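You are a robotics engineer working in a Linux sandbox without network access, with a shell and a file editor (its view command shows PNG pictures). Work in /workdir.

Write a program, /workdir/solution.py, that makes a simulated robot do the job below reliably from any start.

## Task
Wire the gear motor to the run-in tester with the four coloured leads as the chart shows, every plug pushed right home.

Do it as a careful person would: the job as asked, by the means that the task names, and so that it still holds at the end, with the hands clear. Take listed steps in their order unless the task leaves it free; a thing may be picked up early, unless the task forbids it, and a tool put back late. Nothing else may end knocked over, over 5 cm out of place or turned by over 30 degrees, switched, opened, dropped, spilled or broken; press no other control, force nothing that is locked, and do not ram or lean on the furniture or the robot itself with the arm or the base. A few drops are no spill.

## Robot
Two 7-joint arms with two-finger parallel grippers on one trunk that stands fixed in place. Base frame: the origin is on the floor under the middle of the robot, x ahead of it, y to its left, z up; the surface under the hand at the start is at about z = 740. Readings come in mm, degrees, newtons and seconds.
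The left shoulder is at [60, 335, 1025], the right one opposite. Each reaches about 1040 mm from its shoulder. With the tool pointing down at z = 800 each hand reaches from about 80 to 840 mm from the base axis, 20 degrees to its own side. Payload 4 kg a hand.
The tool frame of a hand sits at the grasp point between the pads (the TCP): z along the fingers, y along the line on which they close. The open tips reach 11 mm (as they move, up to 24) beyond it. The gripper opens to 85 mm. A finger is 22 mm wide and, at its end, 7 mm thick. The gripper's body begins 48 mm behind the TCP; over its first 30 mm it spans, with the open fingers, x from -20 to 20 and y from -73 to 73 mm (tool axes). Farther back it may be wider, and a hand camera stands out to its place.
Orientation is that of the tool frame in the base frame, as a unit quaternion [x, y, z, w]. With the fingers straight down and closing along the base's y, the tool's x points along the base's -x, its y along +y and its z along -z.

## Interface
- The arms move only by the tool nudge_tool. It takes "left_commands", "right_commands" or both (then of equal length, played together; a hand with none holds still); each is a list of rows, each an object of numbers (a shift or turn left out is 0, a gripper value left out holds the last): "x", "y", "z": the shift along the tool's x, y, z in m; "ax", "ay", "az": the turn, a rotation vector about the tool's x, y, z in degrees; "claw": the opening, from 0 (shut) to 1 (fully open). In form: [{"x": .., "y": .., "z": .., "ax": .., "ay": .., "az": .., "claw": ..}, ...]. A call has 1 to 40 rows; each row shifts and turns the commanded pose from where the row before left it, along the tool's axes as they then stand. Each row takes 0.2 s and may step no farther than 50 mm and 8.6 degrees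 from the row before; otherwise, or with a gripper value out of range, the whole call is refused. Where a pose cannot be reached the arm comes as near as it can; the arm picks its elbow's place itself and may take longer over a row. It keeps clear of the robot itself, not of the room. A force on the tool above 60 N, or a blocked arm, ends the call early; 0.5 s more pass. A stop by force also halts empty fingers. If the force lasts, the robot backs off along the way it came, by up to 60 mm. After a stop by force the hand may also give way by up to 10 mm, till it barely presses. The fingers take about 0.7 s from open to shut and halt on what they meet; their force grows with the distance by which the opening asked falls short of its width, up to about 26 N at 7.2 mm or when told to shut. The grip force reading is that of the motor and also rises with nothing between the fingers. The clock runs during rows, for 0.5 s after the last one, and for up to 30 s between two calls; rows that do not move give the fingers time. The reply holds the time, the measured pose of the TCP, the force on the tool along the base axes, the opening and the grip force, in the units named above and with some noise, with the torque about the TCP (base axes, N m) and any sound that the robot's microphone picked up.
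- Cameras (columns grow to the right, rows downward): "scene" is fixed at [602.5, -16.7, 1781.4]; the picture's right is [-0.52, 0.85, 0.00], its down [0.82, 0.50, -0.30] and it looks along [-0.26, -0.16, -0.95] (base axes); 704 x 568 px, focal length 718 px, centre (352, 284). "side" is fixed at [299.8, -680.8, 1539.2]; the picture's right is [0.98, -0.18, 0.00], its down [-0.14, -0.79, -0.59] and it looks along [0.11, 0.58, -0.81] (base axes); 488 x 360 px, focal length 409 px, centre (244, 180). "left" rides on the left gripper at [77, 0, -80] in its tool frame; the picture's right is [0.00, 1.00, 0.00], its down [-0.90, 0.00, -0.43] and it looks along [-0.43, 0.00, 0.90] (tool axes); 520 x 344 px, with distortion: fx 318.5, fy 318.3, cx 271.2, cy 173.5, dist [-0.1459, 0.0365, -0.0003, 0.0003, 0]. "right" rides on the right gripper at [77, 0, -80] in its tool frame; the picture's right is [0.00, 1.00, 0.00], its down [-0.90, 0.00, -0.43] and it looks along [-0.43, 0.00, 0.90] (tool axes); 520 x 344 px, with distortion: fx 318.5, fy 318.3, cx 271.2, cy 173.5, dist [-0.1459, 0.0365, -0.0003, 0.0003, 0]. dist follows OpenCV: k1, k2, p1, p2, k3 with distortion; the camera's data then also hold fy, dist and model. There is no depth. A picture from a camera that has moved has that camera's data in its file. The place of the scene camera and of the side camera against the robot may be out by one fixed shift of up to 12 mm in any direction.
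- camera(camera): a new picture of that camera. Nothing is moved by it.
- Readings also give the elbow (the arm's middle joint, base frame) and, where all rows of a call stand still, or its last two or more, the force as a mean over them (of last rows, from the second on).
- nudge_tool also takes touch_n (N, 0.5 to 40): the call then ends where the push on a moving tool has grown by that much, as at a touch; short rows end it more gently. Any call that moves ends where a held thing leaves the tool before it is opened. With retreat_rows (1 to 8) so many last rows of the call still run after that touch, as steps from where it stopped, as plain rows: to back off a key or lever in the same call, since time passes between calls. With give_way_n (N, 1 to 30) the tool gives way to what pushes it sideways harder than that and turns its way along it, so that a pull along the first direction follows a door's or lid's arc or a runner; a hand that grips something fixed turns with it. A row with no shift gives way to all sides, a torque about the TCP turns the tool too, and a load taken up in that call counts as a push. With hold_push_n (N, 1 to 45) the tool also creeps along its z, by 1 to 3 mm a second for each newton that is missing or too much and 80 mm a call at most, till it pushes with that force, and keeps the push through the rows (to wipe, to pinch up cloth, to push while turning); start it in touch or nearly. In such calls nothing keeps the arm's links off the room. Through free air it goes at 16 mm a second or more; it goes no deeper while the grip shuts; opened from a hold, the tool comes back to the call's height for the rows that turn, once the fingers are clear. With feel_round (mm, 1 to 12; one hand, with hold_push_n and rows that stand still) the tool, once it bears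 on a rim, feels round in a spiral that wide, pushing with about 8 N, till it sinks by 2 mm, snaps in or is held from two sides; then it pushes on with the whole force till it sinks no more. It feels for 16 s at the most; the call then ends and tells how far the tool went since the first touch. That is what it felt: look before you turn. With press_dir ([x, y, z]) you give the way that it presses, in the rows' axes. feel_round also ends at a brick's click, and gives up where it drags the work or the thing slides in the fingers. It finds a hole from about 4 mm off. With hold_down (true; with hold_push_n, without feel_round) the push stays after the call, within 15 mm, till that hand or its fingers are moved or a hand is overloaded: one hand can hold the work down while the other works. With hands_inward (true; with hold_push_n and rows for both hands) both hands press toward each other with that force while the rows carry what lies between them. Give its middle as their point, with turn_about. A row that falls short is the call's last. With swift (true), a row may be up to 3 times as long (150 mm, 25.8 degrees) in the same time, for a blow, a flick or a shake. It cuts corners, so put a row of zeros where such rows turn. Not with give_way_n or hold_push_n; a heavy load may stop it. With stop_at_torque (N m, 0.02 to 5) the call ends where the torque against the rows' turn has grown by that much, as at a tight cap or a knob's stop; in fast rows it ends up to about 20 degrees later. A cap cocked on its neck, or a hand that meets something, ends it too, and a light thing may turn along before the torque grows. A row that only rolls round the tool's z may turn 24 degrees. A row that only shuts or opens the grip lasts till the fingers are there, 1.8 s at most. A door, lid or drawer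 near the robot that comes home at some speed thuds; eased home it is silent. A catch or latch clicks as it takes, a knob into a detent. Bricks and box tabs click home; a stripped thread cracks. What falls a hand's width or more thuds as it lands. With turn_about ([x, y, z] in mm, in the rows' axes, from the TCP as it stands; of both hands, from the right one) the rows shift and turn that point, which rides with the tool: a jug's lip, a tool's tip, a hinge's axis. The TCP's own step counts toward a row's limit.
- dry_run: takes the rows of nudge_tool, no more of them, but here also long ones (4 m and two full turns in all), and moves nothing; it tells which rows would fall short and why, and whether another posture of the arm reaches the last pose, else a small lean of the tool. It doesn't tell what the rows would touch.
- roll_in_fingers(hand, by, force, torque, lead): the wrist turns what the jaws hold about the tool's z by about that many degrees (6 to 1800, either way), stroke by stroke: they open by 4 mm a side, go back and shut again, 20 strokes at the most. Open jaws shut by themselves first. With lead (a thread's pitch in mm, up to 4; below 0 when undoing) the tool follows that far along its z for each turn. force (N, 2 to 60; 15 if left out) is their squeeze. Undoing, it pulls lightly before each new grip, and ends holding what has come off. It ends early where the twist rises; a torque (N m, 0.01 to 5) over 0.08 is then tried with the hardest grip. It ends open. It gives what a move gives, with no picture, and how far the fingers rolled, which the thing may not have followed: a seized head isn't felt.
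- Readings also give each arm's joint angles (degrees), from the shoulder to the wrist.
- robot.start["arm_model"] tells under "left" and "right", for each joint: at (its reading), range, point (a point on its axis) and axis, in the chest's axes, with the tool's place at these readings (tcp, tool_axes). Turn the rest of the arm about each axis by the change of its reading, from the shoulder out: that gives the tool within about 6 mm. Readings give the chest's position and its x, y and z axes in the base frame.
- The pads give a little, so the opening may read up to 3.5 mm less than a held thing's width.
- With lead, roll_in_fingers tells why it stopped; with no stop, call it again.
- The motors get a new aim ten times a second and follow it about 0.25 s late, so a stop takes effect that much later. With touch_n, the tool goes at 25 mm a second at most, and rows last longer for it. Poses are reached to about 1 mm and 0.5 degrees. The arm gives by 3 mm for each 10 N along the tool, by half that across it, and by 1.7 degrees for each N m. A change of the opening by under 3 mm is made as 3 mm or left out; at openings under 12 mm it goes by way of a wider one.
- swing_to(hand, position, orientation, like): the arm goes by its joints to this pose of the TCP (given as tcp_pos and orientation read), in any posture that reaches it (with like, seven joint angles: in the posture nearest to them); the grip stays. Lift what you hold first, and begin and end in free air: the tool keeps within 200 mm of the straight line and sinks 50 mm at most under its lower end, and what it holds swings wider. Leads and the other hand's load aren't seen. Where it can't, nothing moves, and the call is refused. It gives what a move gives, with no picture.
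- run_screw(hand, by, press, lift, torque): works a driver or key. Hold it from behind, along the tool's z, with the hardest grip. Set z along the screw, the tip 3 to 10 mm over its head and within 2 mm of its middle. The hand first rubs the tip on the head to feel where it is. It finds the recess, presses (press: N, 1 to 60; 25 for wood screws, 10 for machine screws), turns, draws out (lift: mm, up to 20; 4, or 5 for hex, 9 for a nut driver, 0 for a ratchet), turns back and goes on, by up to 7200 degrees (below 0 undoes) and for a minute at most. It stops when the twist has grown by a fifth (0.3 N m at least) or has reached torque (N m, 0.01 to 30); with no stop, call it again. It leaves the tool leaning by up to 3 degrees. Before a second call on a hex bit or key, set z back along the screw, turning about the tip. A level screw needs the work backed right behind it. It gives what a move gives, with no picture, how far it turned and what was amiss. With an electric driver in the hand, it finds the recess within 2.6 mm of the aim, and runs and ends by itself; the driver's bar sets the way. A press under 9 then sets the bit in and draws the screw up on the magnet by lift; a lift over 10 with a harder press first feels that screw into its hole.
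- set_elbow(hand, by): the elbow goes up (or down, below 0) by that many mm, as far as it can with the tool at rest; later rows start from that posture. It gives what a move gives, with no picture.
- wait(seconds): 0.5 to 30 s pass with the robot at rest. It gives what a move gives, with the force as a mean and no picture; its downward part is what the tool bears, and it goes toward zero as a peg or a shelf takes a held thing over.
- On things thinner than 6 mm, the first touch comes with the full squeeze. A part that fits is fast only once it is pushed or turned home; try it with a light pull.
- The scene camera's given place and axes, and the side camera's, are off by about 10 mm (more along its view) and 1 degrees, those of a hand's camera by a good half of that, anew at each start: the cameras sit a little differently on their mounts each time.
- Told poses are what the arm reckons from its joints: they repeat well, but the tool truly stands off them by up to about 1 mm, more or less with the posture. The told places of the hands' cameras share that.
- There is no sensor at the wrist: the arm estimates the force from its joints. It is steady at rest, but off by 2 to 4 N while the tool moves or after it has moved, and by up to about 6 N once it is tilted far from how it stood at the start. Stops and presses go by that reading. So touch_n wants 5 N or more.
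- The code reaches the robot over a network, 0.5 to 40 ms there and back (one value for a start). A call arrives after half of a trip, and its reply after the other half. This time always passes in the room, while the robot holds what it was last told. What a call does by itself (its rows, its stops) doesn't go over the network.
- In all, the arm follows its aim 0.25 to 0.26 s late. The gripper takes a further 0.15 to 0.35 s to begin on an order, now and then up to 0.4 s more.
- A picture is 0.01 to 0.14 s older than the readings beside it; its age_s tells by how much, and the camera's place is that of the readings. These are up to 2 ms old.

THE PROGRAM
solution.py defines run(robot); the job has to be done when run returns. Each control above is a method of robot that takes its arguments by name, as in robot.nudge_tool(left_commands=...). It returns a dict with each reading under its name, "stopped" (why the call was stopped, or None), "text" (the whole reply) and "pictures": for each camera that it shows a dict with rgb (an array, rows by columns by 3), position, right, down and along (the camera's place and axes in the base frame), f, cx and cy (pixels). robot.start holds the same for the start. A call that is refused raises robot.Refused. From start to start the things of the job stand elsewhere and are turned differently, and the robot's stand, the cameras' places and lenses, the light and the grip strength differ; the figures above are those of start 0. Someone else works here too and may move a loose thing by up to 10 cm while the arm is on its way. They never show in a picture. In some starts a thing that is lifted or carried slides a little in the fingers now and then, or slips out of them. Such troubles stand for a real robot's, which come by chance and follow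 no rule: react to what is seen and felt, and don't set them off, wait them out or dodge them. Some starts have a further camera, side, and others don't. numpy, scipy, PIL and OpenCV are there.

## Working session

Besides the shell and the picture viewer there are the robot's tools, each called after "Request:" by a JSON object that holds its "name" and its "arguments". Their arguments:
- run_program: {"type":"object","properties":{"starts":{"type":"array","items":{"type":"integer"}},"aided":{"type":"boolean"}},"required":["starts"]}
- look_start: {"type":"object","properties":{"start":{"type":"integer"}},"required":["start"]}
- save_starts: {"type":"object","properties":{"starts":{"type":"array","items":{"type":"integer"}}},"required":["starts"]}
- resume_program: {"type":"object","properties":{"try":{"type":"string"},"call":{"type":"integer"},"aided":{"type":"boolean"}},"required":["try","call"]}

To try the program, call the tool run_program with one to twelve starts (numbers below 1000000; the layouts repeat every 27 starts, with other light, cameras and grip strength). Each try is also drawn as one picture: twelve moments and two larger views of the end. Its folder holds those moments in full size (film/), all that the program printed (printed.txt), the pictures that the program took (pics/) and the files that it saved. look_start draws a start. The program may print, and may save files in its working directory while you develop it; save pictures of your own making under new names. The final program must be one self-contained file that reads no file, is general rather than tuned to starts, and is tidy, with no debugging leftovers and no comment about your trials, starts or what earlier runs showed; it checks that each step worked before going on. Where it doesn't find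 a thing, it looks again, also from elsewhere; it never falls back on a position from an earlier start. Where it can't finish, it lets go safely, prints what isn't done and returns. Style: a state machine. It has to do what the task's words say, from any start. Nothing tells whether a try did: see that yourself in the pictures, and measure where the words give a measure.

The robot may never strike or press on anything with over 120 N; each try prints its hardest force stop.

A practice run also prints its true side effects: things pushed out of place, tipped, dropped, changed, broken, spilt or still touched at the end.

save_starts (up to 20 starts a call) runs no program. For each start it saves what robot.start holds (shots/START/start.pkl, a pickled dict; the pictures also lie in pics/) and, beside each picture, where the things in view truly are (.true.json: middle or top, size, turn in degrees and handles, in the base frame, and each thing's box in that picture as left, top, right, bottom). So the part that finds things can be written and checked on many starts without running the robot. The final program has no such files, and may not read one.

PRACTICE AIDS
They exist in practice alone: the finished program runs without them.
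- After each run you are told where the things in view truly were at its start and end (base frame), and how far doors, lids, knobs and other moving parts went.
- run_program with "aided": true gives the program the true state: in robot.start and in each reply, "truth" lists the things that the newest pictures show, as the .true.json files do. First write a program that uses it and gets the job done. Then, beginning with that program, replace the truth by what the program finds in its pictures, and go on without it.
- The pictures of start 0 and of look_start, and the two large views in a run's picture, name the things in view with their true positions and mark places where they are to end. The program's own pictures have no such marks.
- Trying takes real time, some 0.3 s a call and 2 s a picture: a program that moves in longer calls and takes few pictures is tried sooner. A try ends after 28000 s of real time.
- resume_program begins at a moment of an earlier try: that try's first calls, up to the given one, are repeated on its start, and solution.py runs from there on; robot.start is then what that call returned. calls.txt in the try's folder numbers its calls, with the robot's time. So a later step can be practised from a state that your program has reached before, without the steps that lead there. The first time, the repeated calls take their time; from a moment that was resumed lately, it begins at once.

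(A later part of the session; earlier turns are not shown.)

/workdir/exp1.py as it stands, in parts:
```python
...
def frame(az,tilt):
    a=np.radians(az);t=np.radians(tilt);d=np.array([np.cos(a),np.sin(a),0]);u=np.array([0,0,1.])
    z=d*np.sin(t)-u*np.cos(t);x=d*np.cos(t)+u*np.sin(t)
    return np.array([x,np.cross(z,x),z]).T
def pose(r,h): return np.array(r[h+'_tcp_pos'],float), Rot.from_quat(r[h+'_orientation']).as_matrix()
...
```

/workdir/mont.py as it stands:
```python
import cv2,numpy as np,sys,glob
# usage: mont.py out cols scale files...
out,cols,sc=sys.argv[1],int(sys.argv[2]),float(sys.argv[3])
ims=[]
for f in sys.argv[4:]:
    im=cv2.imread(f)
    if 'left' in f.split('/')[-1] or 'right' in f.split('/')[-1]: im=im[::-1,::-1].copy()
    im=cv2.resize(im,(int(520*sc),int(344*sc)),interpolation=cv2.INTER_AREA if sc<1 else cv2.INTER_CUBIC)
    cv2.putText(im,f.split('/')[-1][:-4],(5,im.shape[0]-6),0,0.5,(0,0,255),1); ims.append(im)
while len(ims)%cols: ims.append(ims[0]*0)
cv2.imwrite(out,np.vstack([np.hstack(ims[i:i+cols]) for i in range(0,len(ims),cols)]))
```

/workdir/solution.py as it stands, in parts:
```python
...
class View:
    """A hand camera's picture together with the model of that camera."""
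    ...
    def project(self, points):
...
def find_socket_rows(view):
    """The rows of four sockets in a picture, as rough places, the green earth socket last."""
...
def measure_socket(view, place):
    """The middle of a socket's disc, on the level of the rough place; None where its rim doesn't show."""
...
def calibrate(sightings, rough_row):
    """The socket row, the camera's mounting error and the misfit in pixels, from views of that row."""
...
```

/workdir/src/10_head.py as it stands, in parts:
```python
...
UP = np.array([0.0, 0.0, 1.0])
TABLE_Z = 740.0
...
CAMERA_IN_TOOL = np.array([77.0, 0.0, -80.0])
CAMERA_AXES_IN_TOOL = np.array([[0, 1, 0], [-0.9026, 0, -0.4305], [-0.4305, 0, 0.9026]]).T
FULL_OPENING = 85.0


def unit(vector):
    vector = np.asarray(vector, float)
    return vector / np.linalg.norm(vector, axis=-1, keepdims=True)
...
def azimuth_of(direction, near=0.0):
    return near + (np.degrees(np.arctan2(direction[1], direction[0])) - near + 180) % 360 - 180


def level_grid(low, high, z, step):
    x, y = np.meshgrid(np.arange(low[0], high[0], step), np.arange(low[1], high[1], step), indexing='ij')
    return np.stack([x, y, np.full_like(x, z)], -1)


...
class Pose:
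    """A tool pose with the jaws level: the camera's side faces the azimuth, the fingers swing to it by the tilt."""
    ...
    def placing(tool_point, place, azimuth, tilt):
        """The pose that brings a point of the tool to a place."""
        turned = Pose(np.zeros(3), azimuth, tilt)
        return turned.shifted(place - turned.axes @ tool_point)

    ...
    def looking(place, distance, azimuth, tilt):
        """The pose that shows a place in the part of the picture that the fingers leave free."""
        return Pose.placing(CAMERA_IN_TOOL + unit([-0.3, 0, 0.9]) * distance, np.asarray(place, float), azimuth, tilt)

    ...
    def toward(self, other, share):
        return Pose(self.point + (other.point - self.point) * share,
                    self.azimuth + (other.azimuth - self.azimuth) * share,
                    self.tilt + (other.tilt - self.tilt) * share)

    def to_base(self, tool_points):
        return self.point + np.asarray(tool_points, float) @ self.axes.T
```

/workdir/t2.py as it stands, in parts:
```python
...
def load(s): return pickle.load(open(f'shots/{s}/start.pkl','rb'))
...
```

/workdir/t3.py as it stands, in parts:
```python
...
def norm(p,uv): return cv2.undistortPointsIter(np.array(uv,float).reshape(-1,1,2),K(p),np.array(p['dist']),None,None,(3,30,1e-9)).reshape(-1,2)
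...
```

```bash
cd /workdir && cat kin.py exp1.py exp1b.py exp2.py; ls runs/009_start16 runs/009_start16/pics; cat runs/009_start16/printed.txt | tail -40; cat shots/16/pics/*scene*.true.json | head -c 3000
```

```text
import numpy as np, pickle
from scipy.spatial.transform import Rotation as Rot
class Arm:
    def __init__(s,start,h):
        m=start['arm_model'][h]; s.at=np.array(m['at']); s.rng=np.array(m['range']); 
        c=np.array(start['chest position']); s.pt=np.array(m['point'])+c; s.ax=np.array(m['axis']); s.ax/=np.linalg.norm(s.ax,axis=1)[:,None]
        s.tcp=np.array(m['tcp'])+c; s.R=Rot.from_matrix(np.array(m['tool_axes']).T).as_matrix()
    def fk(s,q):
        R=np.eye(3);t=np.zeros(3);P=[];A=[]
        for i in range(7):
            P.append(R@s.pt[i]+t);A.append(R@s.ax[i])
            Ri=Rot.from_rotvec(s.ax[i]*np.radians(q[i]-s.at[i])).as_matrix()
            t=t+R@(s.pt[i]-Ri@s.pt[i]);R=R@Ri
        return R@s.tcp+t,R@s.R,np.array(P),np.array(A)
    def ik(s,p,R,q0,it=100):
        q=np.array(q0,float)
        for _ in range(it):
            t,Rt,P,A=s.fk(q)
            e=np.r_[(p-t)/300,Rot.from_matrix(R@Rt.T).as_rotvec()]
            if np.abs(e).max()<1e-3: return q,True
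            J=np.vstack([np.cross(A,t-P).T/300,A.T])
            d=np.degrees(J.T@np.linalg.solve(J@J.T+1e-3*np.eye(6),e))
            d*=min(1,15/np.abs(d).max())
            q=q+d; q[[0,2,4,6]]=(q[[0,2,4,6]]+180)%360-180
            q[[1,3,5]]=np.clip(q[[1,3,5]],s.rng[[1,3,5],0],s.rng[[1,3,5],1])
        return q,False
def frame(az,tilt):
    # camera side toward azimuth az; fingers lean toward that side by tilt
    a=np.radians(az);t=np.radians(tilt);d=np.array([np.cos(a),np.sin(a),0]);u=np.array([0,0,1.])
    z=d*np.sin(t)-u*np.cos(t);x=d*np.cos(t)+u*np.sin(t)
    return np.array([x,np.cross(z,x),z]).T
if __name__=='__main__':
    st=pickle.load(open('shots/0/start.pkl','rb'))
    np.set_printoptions(precision=0,suppress=True,linewidth=150)
    rng=np.random.default_rng(0)
    for h,p,az,tl in [('left',[350,200,765],90,50),('left',[250,100,765],90,50),('left',[530,60,830],180,-40),('right',[350,-330,765],-90,50),('right',[530,-230,900],180,-40)]:
        a=Arm(st,h);print(h,p,az,tl);S=[]
        for k in range(120):
            q0=a.at+rng.normal(size=7)*[50,20,60,20,120,60,120]
            q,ok=a.ik(np.array(p,float),frame(az,tl),q0)
            P=a.fk(q)[2]
            if ok and P[3][2]>1100 and q[1]>0: S.append((q,P[3],P[5]))
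        S.sort(key=lambda s:(s[0][5]>0,s[1][1]))
        for q,e,w in S[::max(1,len(S)//10)]: print('  ',q,e,w)
import pickle
def frame(az,tilt):
    a=np.radians(az);t=np.radians(tilt);d=np.array([np.cos(a),np.sin(a),0]);u=np.array([0,0,1.])
    z=d*np.sin(t)-u*np.cos(t);x=d*np.cos(t)+u*np.sin(t)
    return np.array([x,np.cross(z,x),z]).T
def pose(r,h): return np.array(r[h+'_tcp_pos'],float), Rot.from_quat(r[h+'_orientation']).as_matrix()
def rows_to(p0,R0,p1,R1,step=40,ang=7.5,n=None):
    rv=Rot.from_matrix(R0.T@R1).as_rotvec()
    n=n or max(1,int(np.ceil(max(np.linalg.norm(p1-p0)/step,np.degrees(np.linalg.norm(rv))/ang))))
    rows=[];R=R0
    for i in range(n):
        d=R.T@(p1-p0)/n/1000; a=np.degrees(rv/n)
        rows.append(dict(x=d[0],y=d[1],z=d[2],ax=a[0],ay=a[1],az=a[2]))
        R=R@Rot.from_rotvec(rv/n).as_matrix()
    return [{k:float(v) for k,v in r.items()} for r in rows]
class B:
    def __init__(s,robot): s.robot=robot; s.r=robot.start; s.log=[]
    def show(s,h,tag=''):
        r=s.r; print(tag,h[0],r['time'],r['stopped'],r[h+'_tcp_pos'],r[h+'_orientation'],'q',[round(a) for a in r[h+'_joint angles']],'F',r[h+'_contact_force'],'g',r[h+'_finger_gap'],r[h+'_gripper_force'])
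    def go(s,h,p,R,claw=None,step=40,n=None,tag='',**k):
        rows=rows_to(*pose(s.r,h),np.array(p,float),R,step,n=n)
        if claw is not None: rows[0]['claw']=claw
        s.r=s.robot.nudge_tool(**{h+'_commands':rows},**k); s.show(h,tag)
    def rows(s,h,rows,tag='',**k):
        s.r=s.robot.nudge_tool(**{h+'_commands':rows},**k); s.show(h,tag)
    def pic(s,c):
        p=s.robot.camera(camera=c)['pictures'][c]; s.log.append((c,p,s.r)); return p
    def swing(s,h,p,R,like):
        s.r=s.robot.swing_to(hand=h,position=[float(a) for a in p],orientation=[float(a) for a in Rot.from_matrix(R).as_quat()],like=[float(a) for a in like]); s.show(h,'swing')
    def save(s): pickle.dump(s.log,open('log.pkl','wb'))
def row_pts(x): return np.array([[x[0]-np.sin(x[3]/100)*k*38,x[1]+np.cos(x[3]/100)*k*38,x[2]] for k in (1.5,.5,-.5,-1.5)])
def calib(obs,x0):
    def res(x):
        r=[]
        for v,d in obs:
            v.remount(x[4:]); r+=list((v.project(row_pts(x))-d).ravel())
        return np.r_[r,x[4:7]/4*.3,x[7:]/0.4*.3]
    s=least_squares(res,np.r_[x0,0,np.zeros(6)]); print(len(obs),s.x.round(2),np.sqrt(np.mean(s.fun**2))); return s.x
CAM=np.array([77,0,-80.]);LOOK=unit([-.43,0,.9])
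def aim(target,R,dist): return np.array(target)-R@(CAM+unit([-.3,0,.9])*dist)
def run(robot):
    b=C(robot); h='left'
    q=np.array(b.r[h+'_joint angles']); q[4]-=180; q[5]*=-1; q[6]-=180
    b.swing(h,[400,200,1020],frame(180,0),q); b.cmd[h]=pose(b.r,h)
    R=frame(180,-9); far=np.array([-11,0,24])
    b.go(h,[400,118,900],frame(180,20),claw=0.1); b.pic(h)
    b.go(h,np.array([451,118,830])-R@far,R); b.pic(h)
    b.go(h,np.array([451,118,765])-R@far,R,step=20); b.pic(h)
    b.by(h,[0,0,-15],step=2,touch_n=5); b.pic(h); print((pose(b.r,h)[0]+R@far))
    b.by(h,[0,0,-1.5],hold=2)
    for i in range(3):
        b.by(h,[-25,0,0],step=5); b.pic(h)
    b.by(h,[0,0,30],step=10); b.pic(h)
    b.go(h,[400,118,900],frame(180,20)); b.pic(h)
    b.save()
class C(B):
    def __init__(s,robot):
        B.__init__(s,robot); s.cmd={h:pose(s.r,h) for h in ('left','right')}
    def move(s,goals,claw=None,step=40,tag='',hold=0,**k):
        n=max(len(rows_to(*s.cmd[h],np.array(p,float),R,step)) for h,(p,R) in goals.items())
        a={}
        for h,(p,R) in goals.items():
            rows=rows_to(*s.cmd[h],np.array(p,float),R,n=n)+[{} for _ in range(hold)]
            if claw is not None: rows[0]['claw']=claw
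            a[h+'_commands']=rows; s.cmd[h]=(np.array(p,float),R)
        s.r=s.robot.nudge_tool(**a,**k)
        for h in goals:
            if s.r['stopped'] or k: s.cmd[h]=pose(s.r,h); print(s.r['text'].split('time:')[0])
            s.show(h,tag); 
    def go(s,h,p,R,**k): s.move({h:(p,R)},**k)
    def by(s,h,d,**k): s.go(h,s.cmd[h][0]+d,s.cmd[h][1],**k)
    def claw(s,h,c): s.rows(h,[dict(claw=c)],'claw')
TH=55
runs/009_start16:
calls.txt
film
film.png
log.pkl
pics
printed.txt
solution.py

runs/009_start16/pics:
000_left.json
000_left.png
000_right.json
000_right.png
000_scene.json
000_scene.png
000_side.json
000_side.png
007_left.json
007_left.png
008_right.json
008_right.png
012_left.json
012_left.png
014_left.json
014_left.png
017_left.json
017_left.png
019_left.json
019_left.png
022_left.json
022_left.png
024_left.json
024_left.png
027_left.json
027_left.png
030_right.json
030_right.png
033_right.json
033_right.png
035_right.json
035_right.png
038_right.json
038_right.png
040_right.json
040_right.png
043_right.json
043_right.png
045_right.json
045_right.png
049_left.json
049_left.png
050_right.json
050_right.png
053_left.json
053_left.png
054_right.json
054_right.png
  mv l 2.9 [ 380.  300. 1100.] 180 0 err 1.2 0.2 [ -4   2 -10  95   0  83 174]  
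  mv r 2.9 [ 380. -300. 1100.] 180 0 err 0.4 0.3 [113 -30  72  97  29  93 138]  
  mv l 31.5 [ 400.  110. 1100.] 180 0 err 0.6 0.3 [ -11   25  -69   81 -156  -90  -56]  
  mv r 31.5 [ 400. -230. 1100.] 180 0 err 0.6 0.3 [ -41   20  -79   89 -160  -88  -39]  
[array([432., -22., 789.]), array([ 444., -323.,  874.]), array([429., -23., 820.])]
  mv l 33.8 [ 400.  290. 1050.] 180 0 err 0.7 0.2 [ -54   22  -82   99 -158  -79  -32]  
  mv r 33.8 [ 400. -410. 1050.] 180 0 err 0.7 0.2 [ -72   27  -86   98 -153  -82  -18]  
  mv l 36.5 [433. -22. 936.] 180 0 err 0.7 0.2 [  14   44  -55   81 -143  -74  -72]  
  mv l 39.2 [404. -22. 869.] 180 -35 err 0.2 0.2 [  47   34  -24  115 -106  -47 -127]  
miss 0 -35 0
  mv l 41.6 [422. -13. 872.] 135 -25 err 0.5 0.2 [   7   36  -51  117 -110  -29  -62]  
  mv l 44.2 [432. -42. 880.] 90 0 err 0.3 0.0 [  12   57  -69   83 -126  -77    6]  
  mv l 46.9 [445. -98. 880.] 100 35 err 5.2 3.2 [  53   73  -16   20 -152 -118   26]  !!!
  mv l 50.3 [474. -22. 871.] 180 15 err 5.6 3.3 [  15   55  -43   67 -157  -77  -52]  !!!
  mv l 52.6 [439. -18. 873.] 210 -10 err 5.0 3.3 [  30   37  -26   94 -148  -51 -101]  !!!
CAL left 6 [430.1  -23.77 810.79] [ -1.64   2.91 -21.37  -0.85  -0.05   0.29] 0.33711344150095707
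  mv l 55.3 [ 400.  290. 1050.] 180 0 err 24.8 3.3 [ -37   10  -45  102 -176  -70   -7]  !!!
  mv r 56.8 [ 445. -323. 1022.] 180 0 err 0.7 0.2 [ -48   29  -75   96 -151  -78  -31]  
  mv r 59.2 [ 417. -323.  954.] 180 -35 err 0.8 0.2 [ -88   16 -101  141 -105  -21  -76]  
  mv r 62.7 [ 435. -332.  958.] 225 -25 err 0.7 0.3 [ -73   58 -106  121 -123  -61   -7]  
  mv r 66.1 [ 444. -303.  965.] 270 0 err 1.2 0.2 [ -44   56 -100  103 -125  -91   28]  
miss 90 0 1
  mv r 68.6 [ 458. -247.  966.] 260 35 err 1.0 0.2 [  -2   50  -64   86 -127 -108   13]  
  mv r 72.2 [ 487. -323.  957.] 180 15 err 0.7 0.2 [ -28   42  -54   81 -152  -87  -27]  
  mv r 74.8 [ 452. -327.  958.] 150 -10 err 0.4 0.1 [ -35   18  -51  111 -153  -53  -59]  
CAL right 6 [ 440.85 -324.2   867.98] [ 0.01 -4.49  5.79  0.18 -0.3  -0.01] 0.2878231532416736
  mv r 77.3 [ 400. -410. 1050.] 180 0 err 0.7 0.3 [ -72   25  -83   98 -155  -80  -15]  
  mv l 80.2 [319. -64. 936.] 180 12 err 9.9 3.3 [  20   40  -50   87 -161  -68  -70]  !!!
  mv r 80.2 [ 319. -504.  936.] 180 12 err 0.3 0.2 [ -77   36  -74  110 -144  -76  -11]  
  mv l 82.3 [319. 156. 936.] 180 12 err 17.6 3.4 [ -18   27  -58  113 -165  -60  -46]  !!!
  mv r 82.3 [ 319. -284.  936.] 180 12 err 0.9 0.2 [ -45   28  -73  116 -157  -68  -40]  
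{"time_s": 0.0, "things": [{"name": "brown test lead", "centre": [331.0, -198.0, 744.0], "corners": [[312.0, -439.0, 747.0], [312.0, -439.0, 747.0], [358.0, -17.0, 743.0], [315.0, 22.0, 747.0]], "top_z": 747.0, "box": [314, 283, 411, 500]}, {"name": "brown test plug", "centre": [295.0, 38.0, 747.0], "size": [14.0, 14.0, 56.0], "yaw": -40.0, "tilt": 89, "foot_top_z": [740.0, 755.0], "box": [287, 275, 315, 286]}, {"name": "brown test plug", "centre": [312.0, -465.0, 747.0], "size": [14.0, 14.0, 56.0], "yaw": 53.0, "tilt": 90, "foot_top_z": [740.0, 754.0], "box": [408, 499, 428, 541]}, {"name": "black test lead", "centre": [284.0, -106.0, 743.0], "corners": [[239.0, -348.0, 747.0], [239.0, -348.0, 747.0], [318.0, 138.0, 747.0], [318.0, 138.0, 747.0]], "top_z": 747.0, "box": [298, 248, 336, 457]}, {"name": "black test plug", "centre": [320.0, 164.0, 747.0], "size": [14.0, 14.0, 56.0], "yaw": 124.0, "tilt": 90, "foot_top_z": [740.0, 754.0], "box": [292, 232, 301, 249]}, {"name": "black test plug", "centre": [236.0, -374.0, 747.0], "size": [14.0, 14.0, 56.0], "yaw": 50.0, "tilt": 90, "foot_top_z": [740.0, 754.0], "box": [332, 457, 345, 495]}, {"name": "grey test lead", "centre": [304.0, -72.0, 743.0], "corners": [[275.0, 171.0, 747.0], [334.0, -316.0, 747.0], [334.0, -316.0, 747.0], [275.0, 171.0, 747.0]], "top_z": 747.0, "box": [273, 243, 391, 421]}, {"name": "grey test plug", "centre": [276.0, 197.0, 747.0], "size": [14.0, 14.0, 56.0], "yaw": 54.0, "tilt": 90, "foot_top_z": [740.0, 754.0], "box": [269, 232, 277, 244]}, {"name": "grey test plug", "centre": [334.0, -342.0, 747.0], "size": [14.0, 14.0, 56.0], "yaw": 69.0, "tilt": 90, "foot_top_z": [740.0, 754.0], "box": [388, 420, 406, 453]}, {"name": "green test lead", "centre": [265.0, -167.0, 744.0], "corners": [[259.0, 78.0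, 747.0], [273.0, -413.0, 747.0], [273.0, -413.0, 747.0], [259.0, 78.0, 747.0]], "top_z": 747.0, "box": [276, 272, 376, 491]}, {"name": "green test plug", "centre": [258.0, 104.0, 747.0], "size": [14.0, 14.0, 56.0], "yaw": 32.0, "tilt": 90, "foot_top_z": [740.0, 754.0], "box": [269, 255, 279, 273]}, {"name": "green test plug", "centre": [274.0, -439.0, 747.0], "size": [14.0, 14.0, 56.0], "yaw": 138.0, "tilt": 90, "foot_top_z": [740.0, 754.0], "box": [372, 490, 392, 531]}, {"name": "wiring chart", "centre": [674.0, -236.0, 873.0], "size": [420.0, 193.0, 265.0], "yaw": -77.0, "tilt": 0, "foot_top_z": [740.0, 1005.0], "box": [453, 149, 704, 449]}]}
```

View /workdir/start0/pics/000_scene.png

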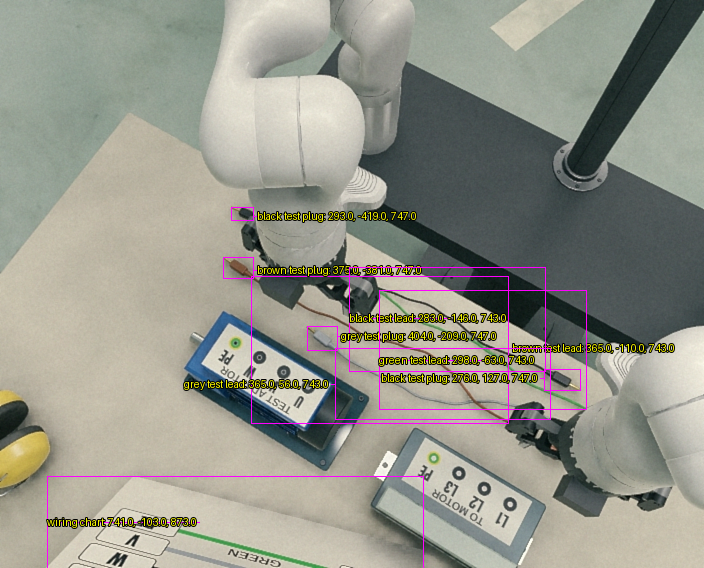

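```bash
cd /workdir && python - <<'E'
import pickle,numpy as np
np.set_printoptions(precision=1,suppress=True,linewidth=170)
for n in range(0,27,3):
    s=pickle.load(open(f'shots/{n}/start.pkl','rb'))
    print(n,s['chest position'],np.array(s['arm_model']['left']['point'])[:2],s['left_tcp_pos'],s['right_tcp_pos'],list(s['pictures']))
s=pickle.load(open(f'shots/0/start.pkl','rb'))
print(s['arm_model']['left'])
E
cat runs/007_start6/printed.txt | tail -30; cat runs/006_start6/solution.py | tail -60
```

```text
0 [-0.1, -0.1, 1024.8] [[  60.   330.  -128.4]
 [  60.1  335.4    0. ]] [442.8, 124.3, 1060.9] [419.1, -189.1, 1074.2] ['scene', 'right', 'left', 'side']
3 [0.1, 0.1, 1024.7] [[  60.   330.  -128.4]
 [  58.1  335.     0. ]] [482.7, 249.9, 1035.6] [511.8, -183.5, 1045.8] ['scene', 'right', 'left', 'side']
6 [-0.1, -0.2, 1024.7] [[  60.   330.  -128.4]
 [  60.7  335.3    0. ]] [440.5, 132.0, 1110.1] [469.5, -273.9, 1034.8] ['scene', 'right', 'left', 'side']
9 [0.1, -0.1, 1024.9] [[  60.   330.  -128.4]
 [  63.3  334.2    0. ]] [375.2, -15.5, 1005.9] [415.9, -469.4, 1123.7] ['scene', 'right', 'left', 'side']
12 [0.1, 0.0, 1024.6] [[  60.   330.  -128.4]
 [  61.9  335.     0. ]] [454.7, 71.9, 1090.8] [494.4, -447.4, 1029.2] ['scene', 'right', 'left', 'side']
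15 [-0.0, 0.1, 1024.6] [[  60.   330.  -128.4]
 [  58.9  335.3    0. ]] [428.9, 166.1, 1122.9] [479.6, -255.7, 1046.0] ['scene', 'right', 'left', 'side']
18 [-0.3, 0.1, 1024.9] [[  60.   330.  -128.4]
 [  57.2  334.6    0. ]] [409.3, 207.7, 1100.0] [412.8, -202.9, 1121.7] ['scene', 'right', 'left', 'side']
21 [-0.1, -0.2, 1024.8] [[  60.   330.  -128.4]
 [  59.2  335.3    0. ]] [433.6, 155.4, 1077.3] [440.6, -133.5, 1053.4] ['scene', 'right', 'left', 'side']
24 [0.0, -0.0, 1025.0] [[  60.   330.  -128.4]
 [  56.3  333.9    0. ]] [391.8, 240.8, 1125.0] [436.4, -144.9, 1054.6] ['scene', 'right', 'left', 'side']
{'at': [1.37, 21.81, -39.58, 81.92, 13.86, 81.21, 138.93], 'range': [[-175.0, 175.0], [-126.0, 126.0], [-175.0, 175.0], [2.0, 145.0], [-175.0, 175.0], [-117.0, 117.0], [-175.0, 175.0]], 'point': [[60.0, 330.0, -128.4], [60.1, 335.4, 0.0], [138.4, 339.9, 195.3], [212.7, 333.2, 392.2], [364.1, 193.1, 361.8], [443.0, 124.3, 345.6], [442.8, 124.1, 178.1]], 'axis': [[0.0, 0.0, -1.0], [0.0239, 0.9997, 0.0], [0.3714, -0.0089, 0.9284], [0.6099, 0.7563, -0.2367], [0.7454, -0.6489, -0.153], [0.6566, 0.7542, 0.0], [-0.0001, 0.0001, -1.0]], 'slides': [False, False, False, False, False, False, False], 'tcp': [442.8, 124.1, 36.1], 'tool_axes': [[-1.0, -0.0005, 0.0001], [-0.0005, 1.0, 0.0001], [-0.0001, 0.0001, -1.0]]}
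 r 126.6 None [423.9, -173.6, 913.6] [-0.164, 0.939, 0.054, 0.298] q [-32, 26, -74, 140, -78, -33, -105] F [-0.4, -2.0, 2.2] g 14.0 31.9
     z -2 [-0.1 -0.  -1.2] [0.28, -0.04, 0.13]  []
 r 128.0 None [424.5, -174.0, 911.7] [-0.164, 0.939, 0.055, 0.296] q [-32, 27, -74, 140, -78, -33, -105] F [-0.2, -1.5, 3.6] g 14.0 32.8
     z -4 [ 0.3 -0.3 -3.1] [0.23, -0.13, 0.11]  []
 r 129.3 None [424.3, -173.6, 910.9] [-0.164, 0.939, 0.054, 0.297] q [-32, 27, -74, 141, -77, -33, -106] F [0.8, -1.7, 5.5] g 14.0 32.1
     z -6 [ 0.2 -0.  -3.9] [0.2, -0.13, 0.09]  []
 r 130.6 None [424.4, -173.6, 910.1] [-0.164, 0.939, 0.054, 0.297] q [-31, 27, -74, 141, -77, -34, -107] F [0.1, -2.2, 7.4] g 14.0 31.7
     z -8 [ 0.3 -0.  -4.7] [0.22, -0.16, 0.09]  []
 r 132.0 None [424.5, -173.7, 907.3] [-0.164, 0.939, 0.054, 0.297] q [-30, 28, -73, 141, -76, -34, -108] F [1.4, -2.3, 5.5] g 14.0 32.2
     z -10 [ 0.4 -0.1 -7.5] [0.26, -0.08, 0.19]  []
 r 133.3 None [424.2, -173.6, 906.1] [-0.164, 0.939, 0.053, 0.298] q [-30, 28, -73, 141, -75, -35, -108] F [1.1, -3.2, 7.2] g 14.0 31.9
     z -12 [ 0.2 -0.1 -8.7] [0.29, -0.15, 0.26]  []
 r 134.6 None [424.2, -173.8, 905.1] [-0.164, 0.939, 0.054, 0.298] q [-30, 28, -73, 141, -74, -35, -109] F [0.9, -3.4, 10.9] g 14.0 31.6
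     z -14 [ 0.2 -0.2 -9.7] [0.2, -0.12, 0.25]  []
 r 136.0 None [424.4, -173.7, 904.4] [-0.164, 0.939, 0.054, 0.298] q [-30, 29, -73, 141, -74, -36, -109] F [-1.1, -3.7, 15.1] g 14.0 31.4
     z -16 [  0.4  -0.1 -10.4] [0.21, -0.06, 0.27]  []
 r 137.3 None [423.9, -173.7, 903.6] [-0.164, 0.938, 0.053, 0.299] q [-30, 29, -73, 142, -74, -36, -110] F [-2.0, -4.2, 18.3] g 14.0 32.0
     z -18 [  0.   -0.2 -11.1] [0.23, -0.04, 0.3]  []
 r 138.6 None [424.5, -173.8, 899.5] [-0.165, 0.939, 0.054, 0.298] q [-29, 30, -72, 142, -72, -37, -111] F [-0.6, -3.2, 12.6] g 14.0 31.8
     z -20 [  0.5  -0.2 -15.3] [0.23, 0.06, 0.19]  []
 r 139.9 None [424.3, -173.8, 899.4] [-0.164, 0.938, 0.053, 0.299] q [-29, 30, -72, 142, -72, -37, -111] F [-2.1, -4.4, 19.8] g 14.0 32.0
     z -22 [  0.4  -0.3 -15.3] [0.22, 0.04, 0.17]  []
 r 141.3 None [424.3, -173.7, 899.4] [-0.164, 0.938, 0.053, 0.3] q [-28, 30, -72, 142, -72, -37, -111] F [-2.7, -5.0, 22.5] g 14.0 31.9
     z -24 [  0.5  -0.2 -15.3] [0.21, 0.03, 0.17]  []
 r 142.1 None [424.6, -173.8, 899.5] [-0.164, 0.939, 0.054, 0.297] q [-29, 30, -72, 142, -73, -36, -110] F [1.6, -1.4, 1.1] g 14.0 31.6
claw r 143.2 None [424.6, -173.9, 900.7] [-0.163, 0.939, 0.059, 0.298] q [-30, 30, -73, 142, -72, -36, -111] F [-1.0, -1.5, 2.0] g 24.1 0.0
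 r 144.6 None [383.6, -174.4, 930.2] [-0.162, 0.939, 0.057, 0.299] q [-42, 17, -84, 144, -85, -26, -104] F [-0.7, -1.6, 1.9] g 24.1 0.0
 r 145.8 None [344.6, -174.0, 991.0] [-0.163, 0.939, 0.058, 0.299] q [-65, 26, -126, 140, -113, -46, -84] F [-0.9, -1.2, 1.0] g 24.1 0.1
 l 150.2 None [349.8, 299.7, 1021.4] [0.0, 1.0, 0.0, 0.0] q [76, -5, 68, 113, -175, -69, -10] F [0.5, -0.5, -0.2] g 24.1 0.1
 r 150.2 None [349.3, -400.5, 1019.6] [-0.001, 1.0, 0.005, 0.0] q [-74, 49, -113, 110, -137, -93, -46] F [-0.3, -0.8, 0.7] g 24.1 0.1
class B:
    def __init__(s,robot): s.robot=robot; s.r=robot.start; s.log=[]
    def show(s,h,tag=''):
        r=s.r; print(tag,h[0],r['time'],r['stopped'],r[h+'_tcp_pos'],r[h+'_orientation'],'q',[round(a) for a in r[h+'_joint angles']],'F',r[h+'_contact_force'],'g',r[h+'_finger_gap'],r[h+'_gripper_force'])
    def go(s,h,p,R,claw=None,step=40,n=None,tag='',**k):
        rows=rows_to(*pose(s.r,h),np.array(p,float),R,step,n=n)
        if claw is not None: rows[0]['claw']=claw
        s.r=s.robot.nudge_tool(**{h+'_commands':rows},**k); s.show(h,tag)
    def rows(s,h,rows,tag='',**k):
        s.r=s.robot.nudge_tool(**{h+'_commands':rows},**k); s.show(h,tag)
    def pic(s,c):
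        p=s.robot.camera(camera=c)['pictures'][c]; s.log.append((c,p,s.r)); return p
    def swing(s,h,p,R,like):
        s.r=s.robot.swing_to(hand=h,position=[float(a) for a in p],orientation=[float(a) for a in Rot.from_matrix(R).as_quat()],like=[float(a) for a in like]); s.show(h,'swing')
    def save(s): pickle.dump(s.log,open('log.pkl','wb'))
def row_pts(x): return np.array([[x[0]-np.sin(x[3]/100)*k*38,x[1]+np.cos(x[3]/100)*k*38,x[2]] for k in (1.5,.5,-.5,-1.5)])
def calib(obs,x0):
    def res(x):
        r=[]
        for v,d in obs:
            v.remount(x[4:]); r+=list((v.project(row_pts(x))-d).ravel())
        return np.r_[r,x[4:7]/4*.3,x[7:]/0.4*.3]
    s=least_squares(res,np.r_[x0,0,np.zeros(6)]); print(len(obs),s.x.round(2),np.sqrt(np.mean(s.fun**2))); return s.x
CAM=np.array([77,0,-80.]);LOOK=unit([-.43,0,.9])
def aim(target,R,dist): return np.array(target)-R@(CAM+unit([-.3,0,.9])*dist)
class C(B):
    def __init__(s,robot):
        B.__init__(s,robot); s.cmd={h:pose(s.r,h) for h in ('left','right')}
    def move(s,goals,claw=None,step=40,tag='',hold=0,**k):
        n=max(len(rows_to(*s.cmd[h],np.array(p,float),R,step)) for h,(p,R) in goals.items())
        a={}
        for h,(p,R) in goals.items():
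            rows=rows_to(*s.cmd[h],np.array(p,float),R,n=n)+[{} for _ in range(hold)]
            if claw is not None: rows[0]['claw']=claw
            a[h+'_commands']=rows; s.cmd[h]=(np.array(p,float),R)
        s.r=s.robot.nudge_tool(**a,**k)
        for h in goals:
            if s.r['stopped'] or k: s.cmd[h]=pose(s.r,h); print(s.r['text'].split('time:')[0])
            s.show(h,tag); 
    def go(s,h,p,R,**k): s.move({h:(p,R)},**k)
    def by(s,h,d,**k): s.go(h,s.cmd[h][0]+d,s.cmd[h][1],**k)
    def claw(s,h,c): s.rows(h,[dict(claw=c)],'claw')
TH=55
def run(robot):
    b=C(robot); tip={}
    for h,sg,c,d in (('left',1,[315,179,747],[0,1,0]),('right',-1,[325,-367,747],[0,-1,0])):
        d=unit(d);R=frame(np.degrees(np.arctan2(d[1],d[0])),TH)
        corner=np.array(c)+d*(12-17)+[0,0,-5]
        p=corner-R@[-11,0,24]
        b.go(h,p+[0,0,130],frame(sg*90,20),claw=0.32)
        b.go(h,p+[0,0,25],R); b.pic(h)
        b.go(h,p+[0,0,-12],R,touch_n=6,step=2,tag='touch'); print('planned',p)
        b.rows(h,[{}]*3); b.pic(h)
        b.go(h,p,R); b.pic(h)
        b.claw(h,0); b.pic(h)
        tip[h]=R.T@(np.array(c)+d*28-pose(b.r,h)[0]); print('tip',tip[h])
        b.by(h,[0,-sg*20,50],step=20); b.pic(h)
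        b.go(h,np.array(c)+[0,-sg*80,100],frame(sg*110,-10)); b.pic(h); b.pic('scene')
    b.move({'left':([330,100,950],frame(180,TH-90)),'right':([380,-200,1000],frame(200,TH-90))}); b.pic('scene'); b.pic('side'); b.pic('left'); b.pic('right')
    b.save()
```

```bash
cd /workdir && cat > src/60_rig.py <<'E'
# ---------------------------------------------------------------- arms

class Trouble(Exception):
    """A step did not work out."""


class Hand:
    """One arm: the pose it was last told to take and what is known of its camera."""

    def __init__(self, name, side):
        self.name, self.side = name, side
        self.pose = self.axes = None
        self.mount = np.zeros(6)

    def facing(self, outward):
        """The azimuth that turns the camera from the robot's trunk toward this hand's own side."""
        return 180.0 - self.side * outward

    def reaches(self, pose):
        wrist = pose.to_base([0, 0, -WRIST_BEHIND_TOOL])
        return REACH[0] < np.linalg.norm(wrist - SHOULDER * [1, self.side, 1]) < REACH[1]


class Rig:
    """Moves and pictures, in terms of poses in the base frame."""

    def __init__(self, robot):
        self.robot = robot
        self.reply = robot.start
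        self.hands = [Hand('left', 1), Hand('right', -1)]
        for hand in self.hands:
            self.adopt(hand)

    def reading(self, hand, name):
        return np.array(self.reply[f'{hand.name}_{name}'], float)

    def measured(self, hand):
        return self.reading(hand, 'tcp_pos'), Rotation.from_quat(self.reading(hand, 'orientation')).as_matrix()

    def look(self, hand):
        return View(self.robot.camera(camera=hand.name)['pictures'][hand.name], hand.mount)

    def adopt(self, hand):
        """Take the measured pose as the one to go on from."""
        point, hand.axes = self.measured(hand)
        azimuth = azimuth_of(np.cross(UP, hand.axes[:, 1]), 180.0)
        hand.pose = Pose(point, azimuth, np.degrees(np.arctan2(hand.axes[2, 0], -hand.axes[2, 2])))

    def is_astray(self, hand):
        point, axes = self.measured(hand)
        return np.linalg.norm(point - hand.pose.point) > 2.5 or angle_between(axes, hand.axes) > 1.3

    def move(self, goals, step=40.0, opening=None, pause=0, pressing=False, **options):
        """Take hands straight to their goals; True if they got there."""
        count = 1
        for hand, goal in goals.items():
            turn = np.hypot(goal.azimuth - hand.pose.azimuth, goal.tilt - hand.pose.tilt)
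            count = max(count, int(np.ceil(max(np.linalg.norm(goal.point - hand.pose.point) / step, turn / 7.5))))
        levelling = max(int((angle_between(hand.axes, hand.pose.axes) + 7.0) / 7.5) for hand in goals)
        shares = np.r_[np.zeros(levelling), np.arange(1, count + 1) / count, np.ones(pause)]
        starts = {hand: hand.pose for hand in goals}
        for first in range(0, len(shares), 40):
            commands = {}
            for hand, goal in goals.items():
                rows = [self.next_row(hand, starts[hand].toward(goal, share)) for share in shares[first:first + 40]]
                if opening is not None:
                    rows[0]['claw'] = opening / FULL_OPENING
                commands[f'{hand.name}_commands'] = rows
            self.reply = self.robot.nudge_tool(**commands, **options)
            if self.reply['stopped']:
                for hand, goal in goals.items():
                    self.resume_on(hand, starts[hand], goal)
                return False
        astray = [hand for hand in goals if not pressing and self.is_astray(hand)]
        for hand in astray:
            self.adopt(hand)
        return not astray

    @staticmethod
    def next_row(hand, pose):
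        """The row that takes a hand on to a near pose."""
        shift = hand.axes.T @ (pose.point - hand.pose.point) / 1000
        turn = Rotation.from_matrix(hand.axes.T @ pose.axes).as_rotvec(degrees=True)
        turn *= 8.4 / max(np.linalg.norm(turn), 8.4)
        hand.pose, hand.axes = pose, hand.axes @ Rotation.from_rotvec(turn, degrees=True).as_matrix()
        return dict(zip(('x', 'y', 'z', 'ax', 'ay', 'az'), map(float, [*shift, *turn])))

    def resume_on(self, hand, start, goal):
        """After a stop the commanded pose lies on the line of the move, as far along as the tool got."""
        line = goal.point - start.point
        if (start.azimuth, start.tilt) == (goal.azimuth, goal.tilt) and line.any():
            hand.pose = start.toward(goal, (self.reading(hand, 'tcp_pos') - start.point) @ line / (line @ line))
            if not self.is_astray(hand):
                return
        self.adopt(hand)

    def swing(self, hand, goal, like):
        self.reply = self.robot.swing_to(hand=hand.name, position=goal.point.tolist(), like=list(like),
                                         orientation=Rotation.from_matrix(goal.axes).as_quat().tolist())
        hand.pose, hand.axes = goal, goal.axes
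        if self.is_astray(hand):
            self.adopt(hand)


E
python - <<'E'
s=open('/workdir/src/10_head.py').read()
s=s.replace("FULL_OPENING = 85.0\n","FULL_OPENING = 85.0\nSHOULDER = np.array([60.0, 335.0, 1025.0])\nWRIST_BEHIND_TOOL = 309.0\nREACH = (255.0, 715.0)\n")
s=s.replace("def level_grid(","def angle_between(axes, other_axes):\n    return np.degrees(Rotation.from_matrix(axes.T @ other_axes).magnitude())\n\n\ndef level_grid(")
open('/workdir/src/10_head.py','w').write(s)
E
cat > dbg_collect.py <<'E'
import pickle
LOG=[]
_move=Rig.move
def move(self,goals,*a,**k):
    ok=_move(self,goals,*a,**k)
    for h,g in goals.items():
        p,R=self.measured(h); e=np.linalg.norm(p-g.point); ea=angle_between(R,g.axes)
        print('  mv',h.name[0],self.reply['time'],g.point.round(),round(g.azimuth),round(g.tilt),'err %.1f %.1f'%(e,ea),self.reading(h,'joint angles').round().astype(int),self.reply['stopped'] or '', '!!!' if e>2.5 or ea>1.3 else '')
    return ok
Rig.move=move
def shot(rig,h,tag):
    r=rig.robot.camera(camera=h.name); LOG.append((tag,h.name,r['pictures'][h.name],float(rig.reading(h,'finger_gap')),r.get('truth'))); return View(r['pictures'][h.name],h.mount)
def run(robot):
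    rig=Rig(robot); L,Rt=rig.hands
    rig.move({h:Pose(np.array([380,h.side*300,1100.]),180,0) for h in rig.hands})
    for h in rig.hands: rig.swing(h,h.pose,[-45,28,-80,100,-152,-76,-35])
    found={}
    for x,dy in [(500,0),(420,-80),(580,80)]:
        rig.move({h:Pose.looking([x,-75+h.side*170+dy,838],330,180,-5) for h in rig.hands},pause=1)
        for h in rig.hands:
            for r in find_socket_rows(shot(rig,h,'find')):
                found.setdefault(L if r[0,2]<838 else Rt,r); print(h.name,r.mean(0))
        if len(found)==2: break
    else: return
    rig.move({h:Pose(np.array([380,found[h].mean(0)[1]+h.side*220,1050.]),180,0) for h in rig.hands})
    U={}
    for h in rig.hands:
        row=found[h]; c=row.mean(0); S=[]; back=h.pose
        for o,t,d in [(0,0,240),(0,-30,180),(45,-25,170),(90,0,180),(70,25,200),(0,15,180),(-30,-10,170)]:
            g=Pose.looking(c,d,h.facing(o),t)
            if not h.reaches(g): print('skip',o,t); continue
            rig.move({h:g},pause=1); v=shot(rig,h,'cal')
            rr=[r for r in find_socket_rows(v) if np.linalg.norm(r.mean(0)-c)<50]
            m=[measure_socket(v,p) for p in rr[0]] if rr else [None]
            if all(p is not None for p in m): S.append((v,v.project(np.array(m))))
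            else: print('miss',o,t,len(rr))
        U[h],h.mount,e=calibrate(S,row); print('CAL',h.name,len(S),U[h].mean(0).round(2),h.mount.round(2),e)
        rig.move({h:back})
    mid=(U[L].mean(0)+U[Rt].mean(0))/2
    for ys in [(330,-110),(110,-330)]:
        rig.move({h:Pose.placing(CAMERA_IN_TOOL,np.array([mid[0]-175,mid[1]+y,TABLE_Z+300]),180,20) for h,y in zip(rig.hands,ys)},pause=1)
        for h in rig.hands: shot(rig,h,'survey')
    pickle.dump((LOG,{h.name:(U[h],h.mount) for h in rig.hands}),open('log.pkl','wb'))
E
cat src/*.py dbg_collect.py > solution.py
```

```text
(no output)
```

Request:
{"name": "run_program", "arguments": {"starts": [24,16], "aided": true}}

```text
start 24: the program ran to its end; ended at 79 s after 39 calls; force stops 0; side effects: none; picture: runs/010_start24/film.png
truly, at the start (base frame, mm): brown test lead middle [506.0, -44.0, 743.0]; brown test plug middle [486.0, 223.0, 747.0], turned 68.0 degrees; brown test plug middle [512.0, -311.0, 747.0], turned 79.0 degrees; black test lead middle [428.0, 139.0, 743.0]; black test plug middle [459.0, 411.0, 747.0], turned 68.0 degrees; black test plug middle [398.0, -132.0, 747.0], turned 89.0 degrees; grey test lead middle [504.0, 42.0, 744.0]; grey test plug middle [518.0, 314.0, 747.0], turned 49.0 degrees; grey test plug middle [488.0, -230.0, 747.0], turned 128.0 degrees; green test lead middle [453.0, 50.0, 743.0]; green test plug middle [477.0, 322.0, 747.0], turned 70.0 degrees; green test plug middle [429.0, -222.0, 747.0], turned 90.0 degrees
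truly, at the end (base frame, mm): brown test lead middle [506.0, -44.0, 743.0]; brown test plug middle [486.0, 223.0, 747.0], turned 68.0 degrees; brown test plug middle [512.0, -311.0, 747.0], turned 79.0 degrees; black test lead middle [428.0, 139.0, 743.0]; black test plug middle [459.0, 411.0, 747.0], turned 68.0 degrees; black test plug middle [398.0, -132.0, 747.0], turned 89.0 degrees; grey test lead middle [504.0, 42.0, 744.0]; grey test plug middle [518.0, 314.0, 747.0], turned 49.0 degrees; grey test plug middle [488.0, -230.0, 747.0], turned 128.0 degrees; green test lead middle [453.0, 50.0, 743.0]; green test plug middle [477.0, 322.0, 747.0], turned 70.0 degrees; green test plug middle [429.0, -222.0, 747.0], turned 90.0 degrees
  mv l 1.7 [ 380.  300. 1100.] 180 0 err 0.7 0.1 [ -57   36 -108   94   35   97  130]  
  mv r 1.7 [ 380. -300. 1100.] 180 0 err 1.1 0.2 [-30   2 -36  95   1  83 174]  
  mv l 32.0 [ 452.   95. 1068.] 180 -5 err 0.9 0.3 [  -6   30  -65   80 -149  -84  -58]  
  mv r 32.0 [ 452. -245. 1068.] 180 -5 err 0.6 0.3 [ -39   24  -76   91 -153  -79  -39]  
left [ 593.9991501  -124.87843428  871.23853703]
left [580.52509657 176.10925084 815.73739156]
right [ 589.97342034 -123.00426576  872.86425308]
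  mv l 35.0 [ 380.  396. 1050.] 180 0 err 0.8 0.2 [ -77   24  -90  101 -156  -80  -18]  
  mv r 35.0 [ 380. -345. 1050.] 180 0 err 0.3 0.2 [ -70   22  -90  102 -158  -79  -24]  
  mv l 37.5 [582. 176. 963.] 180 0 err 1.0 0.1 [ -11   48  -59   71 -140  -82  -44]  
  mv l 40.0 [553. 176. 904.] 180 -30 err 0.3 0.2 [ -11   33  -50  115 -104  -39  -90]  
  mv l 42.6 [571. 186. 899.] 135 -25 err 0.6 0.3 [ -36   52  -74  105 -118  -44  -16]  
  mv l 45.2 [581. 156. 907.] 90 0 err 0.7 0.3 [ -13   60  -74   75 -123  -84   34]  
  mv l 47.3 [601. 121. 909.] 110 25 err 0.6 0.2 [  16   68  -56   38 -120 -112   25]  
  mv l 50.5 [623. 176. 898.] 180 15 err 0.7 0.2 [  -2   66  -58   42 -138 -101  -34]  
  mv l 53.0 [588. 180. 900.] 210 -10 err 0.9 0.3 [  -9   47  -53   84 -131  -67  -84]  
CAL left 7 [578.17 174.52 809.98] [-0.19 -2.3   3.23  0.33 -0.3  -0.1 ] 0.2345922964572387
  mv l 55.8 [ 380.  396. 1050.] 180 0 err 1.7 0.5 [ -76   31  -97  101 -149  -84  -26]  
  mv r 58.1 [ 595. -125. 1019.] 180 0 err 0.4 0.2 [  -1   49  -59   56 -140  -93  -44]  
  mv r 60.0 [ 566. -125.  960.] 180 -30 err 0.3 0.2 [  -6   32  -54  104 -115  -49  -80]  
  mv r 63.2 [ 585. -134.  955.] 225 -25 err 0.5 0.3 [ -28   49  -76   96 -124  -51  -15]  
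  mv r 66.5 [ 594. -105.  962.] 270 0 err 0.6 0.1 [  -4   58  -74   61 -125  -93   36]  
miss 90 0 1
skip 70 25
skip 0 15
  mv r 71.1 [ 602. -129.  955.] 150 -10 err 0.6 0.2 [   0   45  -50   72 -136  -76  -81]  
CAL right 4 [ 590.85 -124.64  867.09] [-1.12 -2.11  3.22  0.14  0.06 -0.18] 0.12396950951464186
  mv r 74.4 [ 380. -345. 1050.] 180 0 err 1.1 0.3 [ -70   25  -94  102 -155  -80  -28]  
  mv l 76.7 [455. 355. 938.] 180 20 err 0.4 0.3 [ -37   51  -69   85 -143  -94  -34]  
  mv r 76.7 [455. -85. 938.] 180 20 err 0.6 0.2 [  -1   53  -60   72 -152  -91  -55]  
  mv l 78.8 [455. 135. 938.] 180 20 err 1.1 0.2 [  -9   53  -65   77 -149  -91  -54]  
  mv r 78.8 [ 455. -305.  938.] 180 20 err 0.3 0.2 [ -30   48  -63   85 -148  -90  -36]

start 16: the program ran to its end; ended at 79 s after 43 calls; force stops 0; side effects: none; picture: runs/010_start16/film.png
truly, at the start (base frame, mm): brown test lead middle [331.0, -198.0, 744.0]; brown test plug middle [295.0, 38.0, 747.0], turned -40.0 degrees; brown test plug middle [312.0, -465.0, 747.0], turned 53.0 degrees; black test lead middle [284.0, -106.0, 743.0]; black test plug middle [320.0, 164.0, 747.0], turned 124.0 degrees; black test plug middle [236.0, -374.0, 747.0], turned 50.0 degrees; grey test lead middle [304.0, -72.0, 743.0]; grey test plug middle [276.0, 197.0, 747.0], turned 54.0 degrees; grey test plug middle [334.0, -342.0, 747.0], turned 69.0 degrees; green test lead middle [265.0, -167.0, 744.0]; green test plug middle [258.0, 104.0, 747.0], turned 32.0 degrees; green test plug middle [274.0, -439.0, 747.0], turned 138.0 degrees; wiring chart middle [674.0, -236.0, 873.0], turned -77.0 degrees
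truly, at the end (base frame, mm): brown test lead middle [331.0, -198.0, 744.0]; brown test plug middle [295.0, 38.0, 747.0], turned -40.0 degrees; brown test plug middle [312.0, -465.0, 747.0], turned 53.0 degrees; black test lead middle [284.0, -106.0, 743.0]; black test plug middle [320.0, 164.0, 747.0], turned 124.0 degrees; black test plug middle [236.0, -374.0, 747.0], turned 50.0 degrees; grey test lead middle [304.0, -72.0, 743.0]; grey test plug middle [276.0, 197.0, 747.0], turned 54.0 degrees; grey test plug middle [334.0, -342.0, 747.0], turned 69.0 degrees; green test lead middle [265.0, -167.0, 744.0]; green test plug middle [258.0, 104.0, 747.0], turned 32.0 degrees; green test plug middle [274.0, -439.0, 747.0], turned 138.0 degrees; wiring chart middle [674.0, -236.0, 873.0], turned -77.0 degrees
 380. -300. 1100.] 180 0 err 0.7 0.3 [113 -30  72  97  29  93 138]  
  mv l 29.7 [ 452.   95. 1068.] 180 -5 err 0.5 0.0 [  -7   30  -66   81 -148  -84  -58]  
  mv r 29.7 [ 452. -245. 1068.] 180 -5 err 0.9 0.2 [ -39   24  -75   91 -153  -79  -39]  
left [433.57504492 -21.65389364 790.46027924]
right [ 443.31912869 -323.17639668  874.53128899]
  mv l 32.6 [ 380.  198. 1050.] 180 0 err 0.4 0.2 [ -37   21  -79   98 -159  -78  -46]  
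  mv r 32.6 [ 380. -543. 1050.] 180 0 err 0.7 0.3 [ -86   34  -86   92 -146  -86   -2]  
  mv l 34.8 [435. -22. 938.] 180 0 err 0.8 0.0 [  14   45  -56   80 -143  -74  -72]  
  mv l 37.3 [406. -22. 879.] 180 -30 err 0.6 0.2 [  40   33  -30  112 -114  -48 -116]  
  mv l 39.9 [424. -12. 874.] 135 -25 err 1.0 0.3 [   8   35  -49  117 -111  -28  -61]  
  mv l 42.4 [434. -42. 881.] 90 0 err 0.6 0.1 [  13   57  -68   82 -127  -76    6]  
  mv l 44.6 [454. -77. 884.] 110 25 err 0.4 0.3 [  39   70  -52   34 -129 -113    5]  
  mv l 47.9 [476. -22. 873.] 180 15 err 0.7 0.2 [  14   60  -53   63 -148  -84  -59]  
  mv l 50.1 [441. -17. 875.] 210 -10 err 0.7 0.4 [  26   42  -38   89 -140  -61 -108]  
CAL left 7 [430.4  -23.77 810.27] [ -0.69   4.93 -20.5   -0.3   -0.31   0.32] 0.43866534212058556
  mv l 52.6 [ 380.  198. 1050.] 180 0 err 1.1 0.3 [ -32   15  -68   98 -166  -76  -39]  
  mv r 54.5 [ 444. -323. 1022.] 180 0 err 0.8 0.3 [ -49   29  -75   96 -151  -78  -32]  
  mv r 56.6 [ 415. -323.  963.] 180 -30 err 0.9 0.2 [ -84   23 -104  136 -118  -34  -64]  
  mv r 60.0 [ 434. -333.  958.] 225 -25 err 0.4 0.2 [ -74   56 -105  121 -124  -59   -5]  
  mv r 63.4 [ 443. -303.  965.] 270 0 err 0.5 0.2 [ -45   55  -99  103 -126  -89   29]  
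miss 90 0 1
  mv r 65.7 [ 463. -268.  968.] 250 25 err 1.2 0.3 [ -15   50  -73   87 -128 -104    8]  
  mv r 69.0 [ 486. -323.  957.] 180 15 err 1.1 0.3 [ -31   45  -61   81 -148  -90  -31]  
  mv r 71.3 [ 451. -328.  959.] 150 -10 err 1.2 0.4 [ -42   21  -60  111 -149  -55  -63]  
CAL right 6 [ 440.97 -324.37  868.09] [-0.22 -3.79  5.74  0.32 -0.26 -0.21] 0.1992276245158914
  mv r 74.3 [ 380. -543. 1050.] 180 0 err 1.1 0.3 [ -86   36  -88   92 -144  -87   -4]  
  mv l 76.6 [306. 156. 938.] 180 20 err 1.1 0.1 [ -15   33  -61  106 -165  -72  -52]  
  mv r 76.6 [ 306. -284.  938.] 180 20 err 1.3 0.2 [ -42   35  -73  113 -157  -76  -43]  
  mv l 78.6 [306. -64. 938.] 180 20 err 0.9 0.1 [  20   48  -57   79 -160  -79  -74]  
  mv r 78.6 [ 306. -504.  938.] 180 20 err 1.6 0.3 [ -72   40  -73  106 -143  -86  -15]
```

```bash
cd /workdir && python mont.py tmp/a.png 4 0.8 $(ls runs/010_start24/pics/0*_{left,right}.png | sort | tail -n +3)
```

```text
(no output)
```

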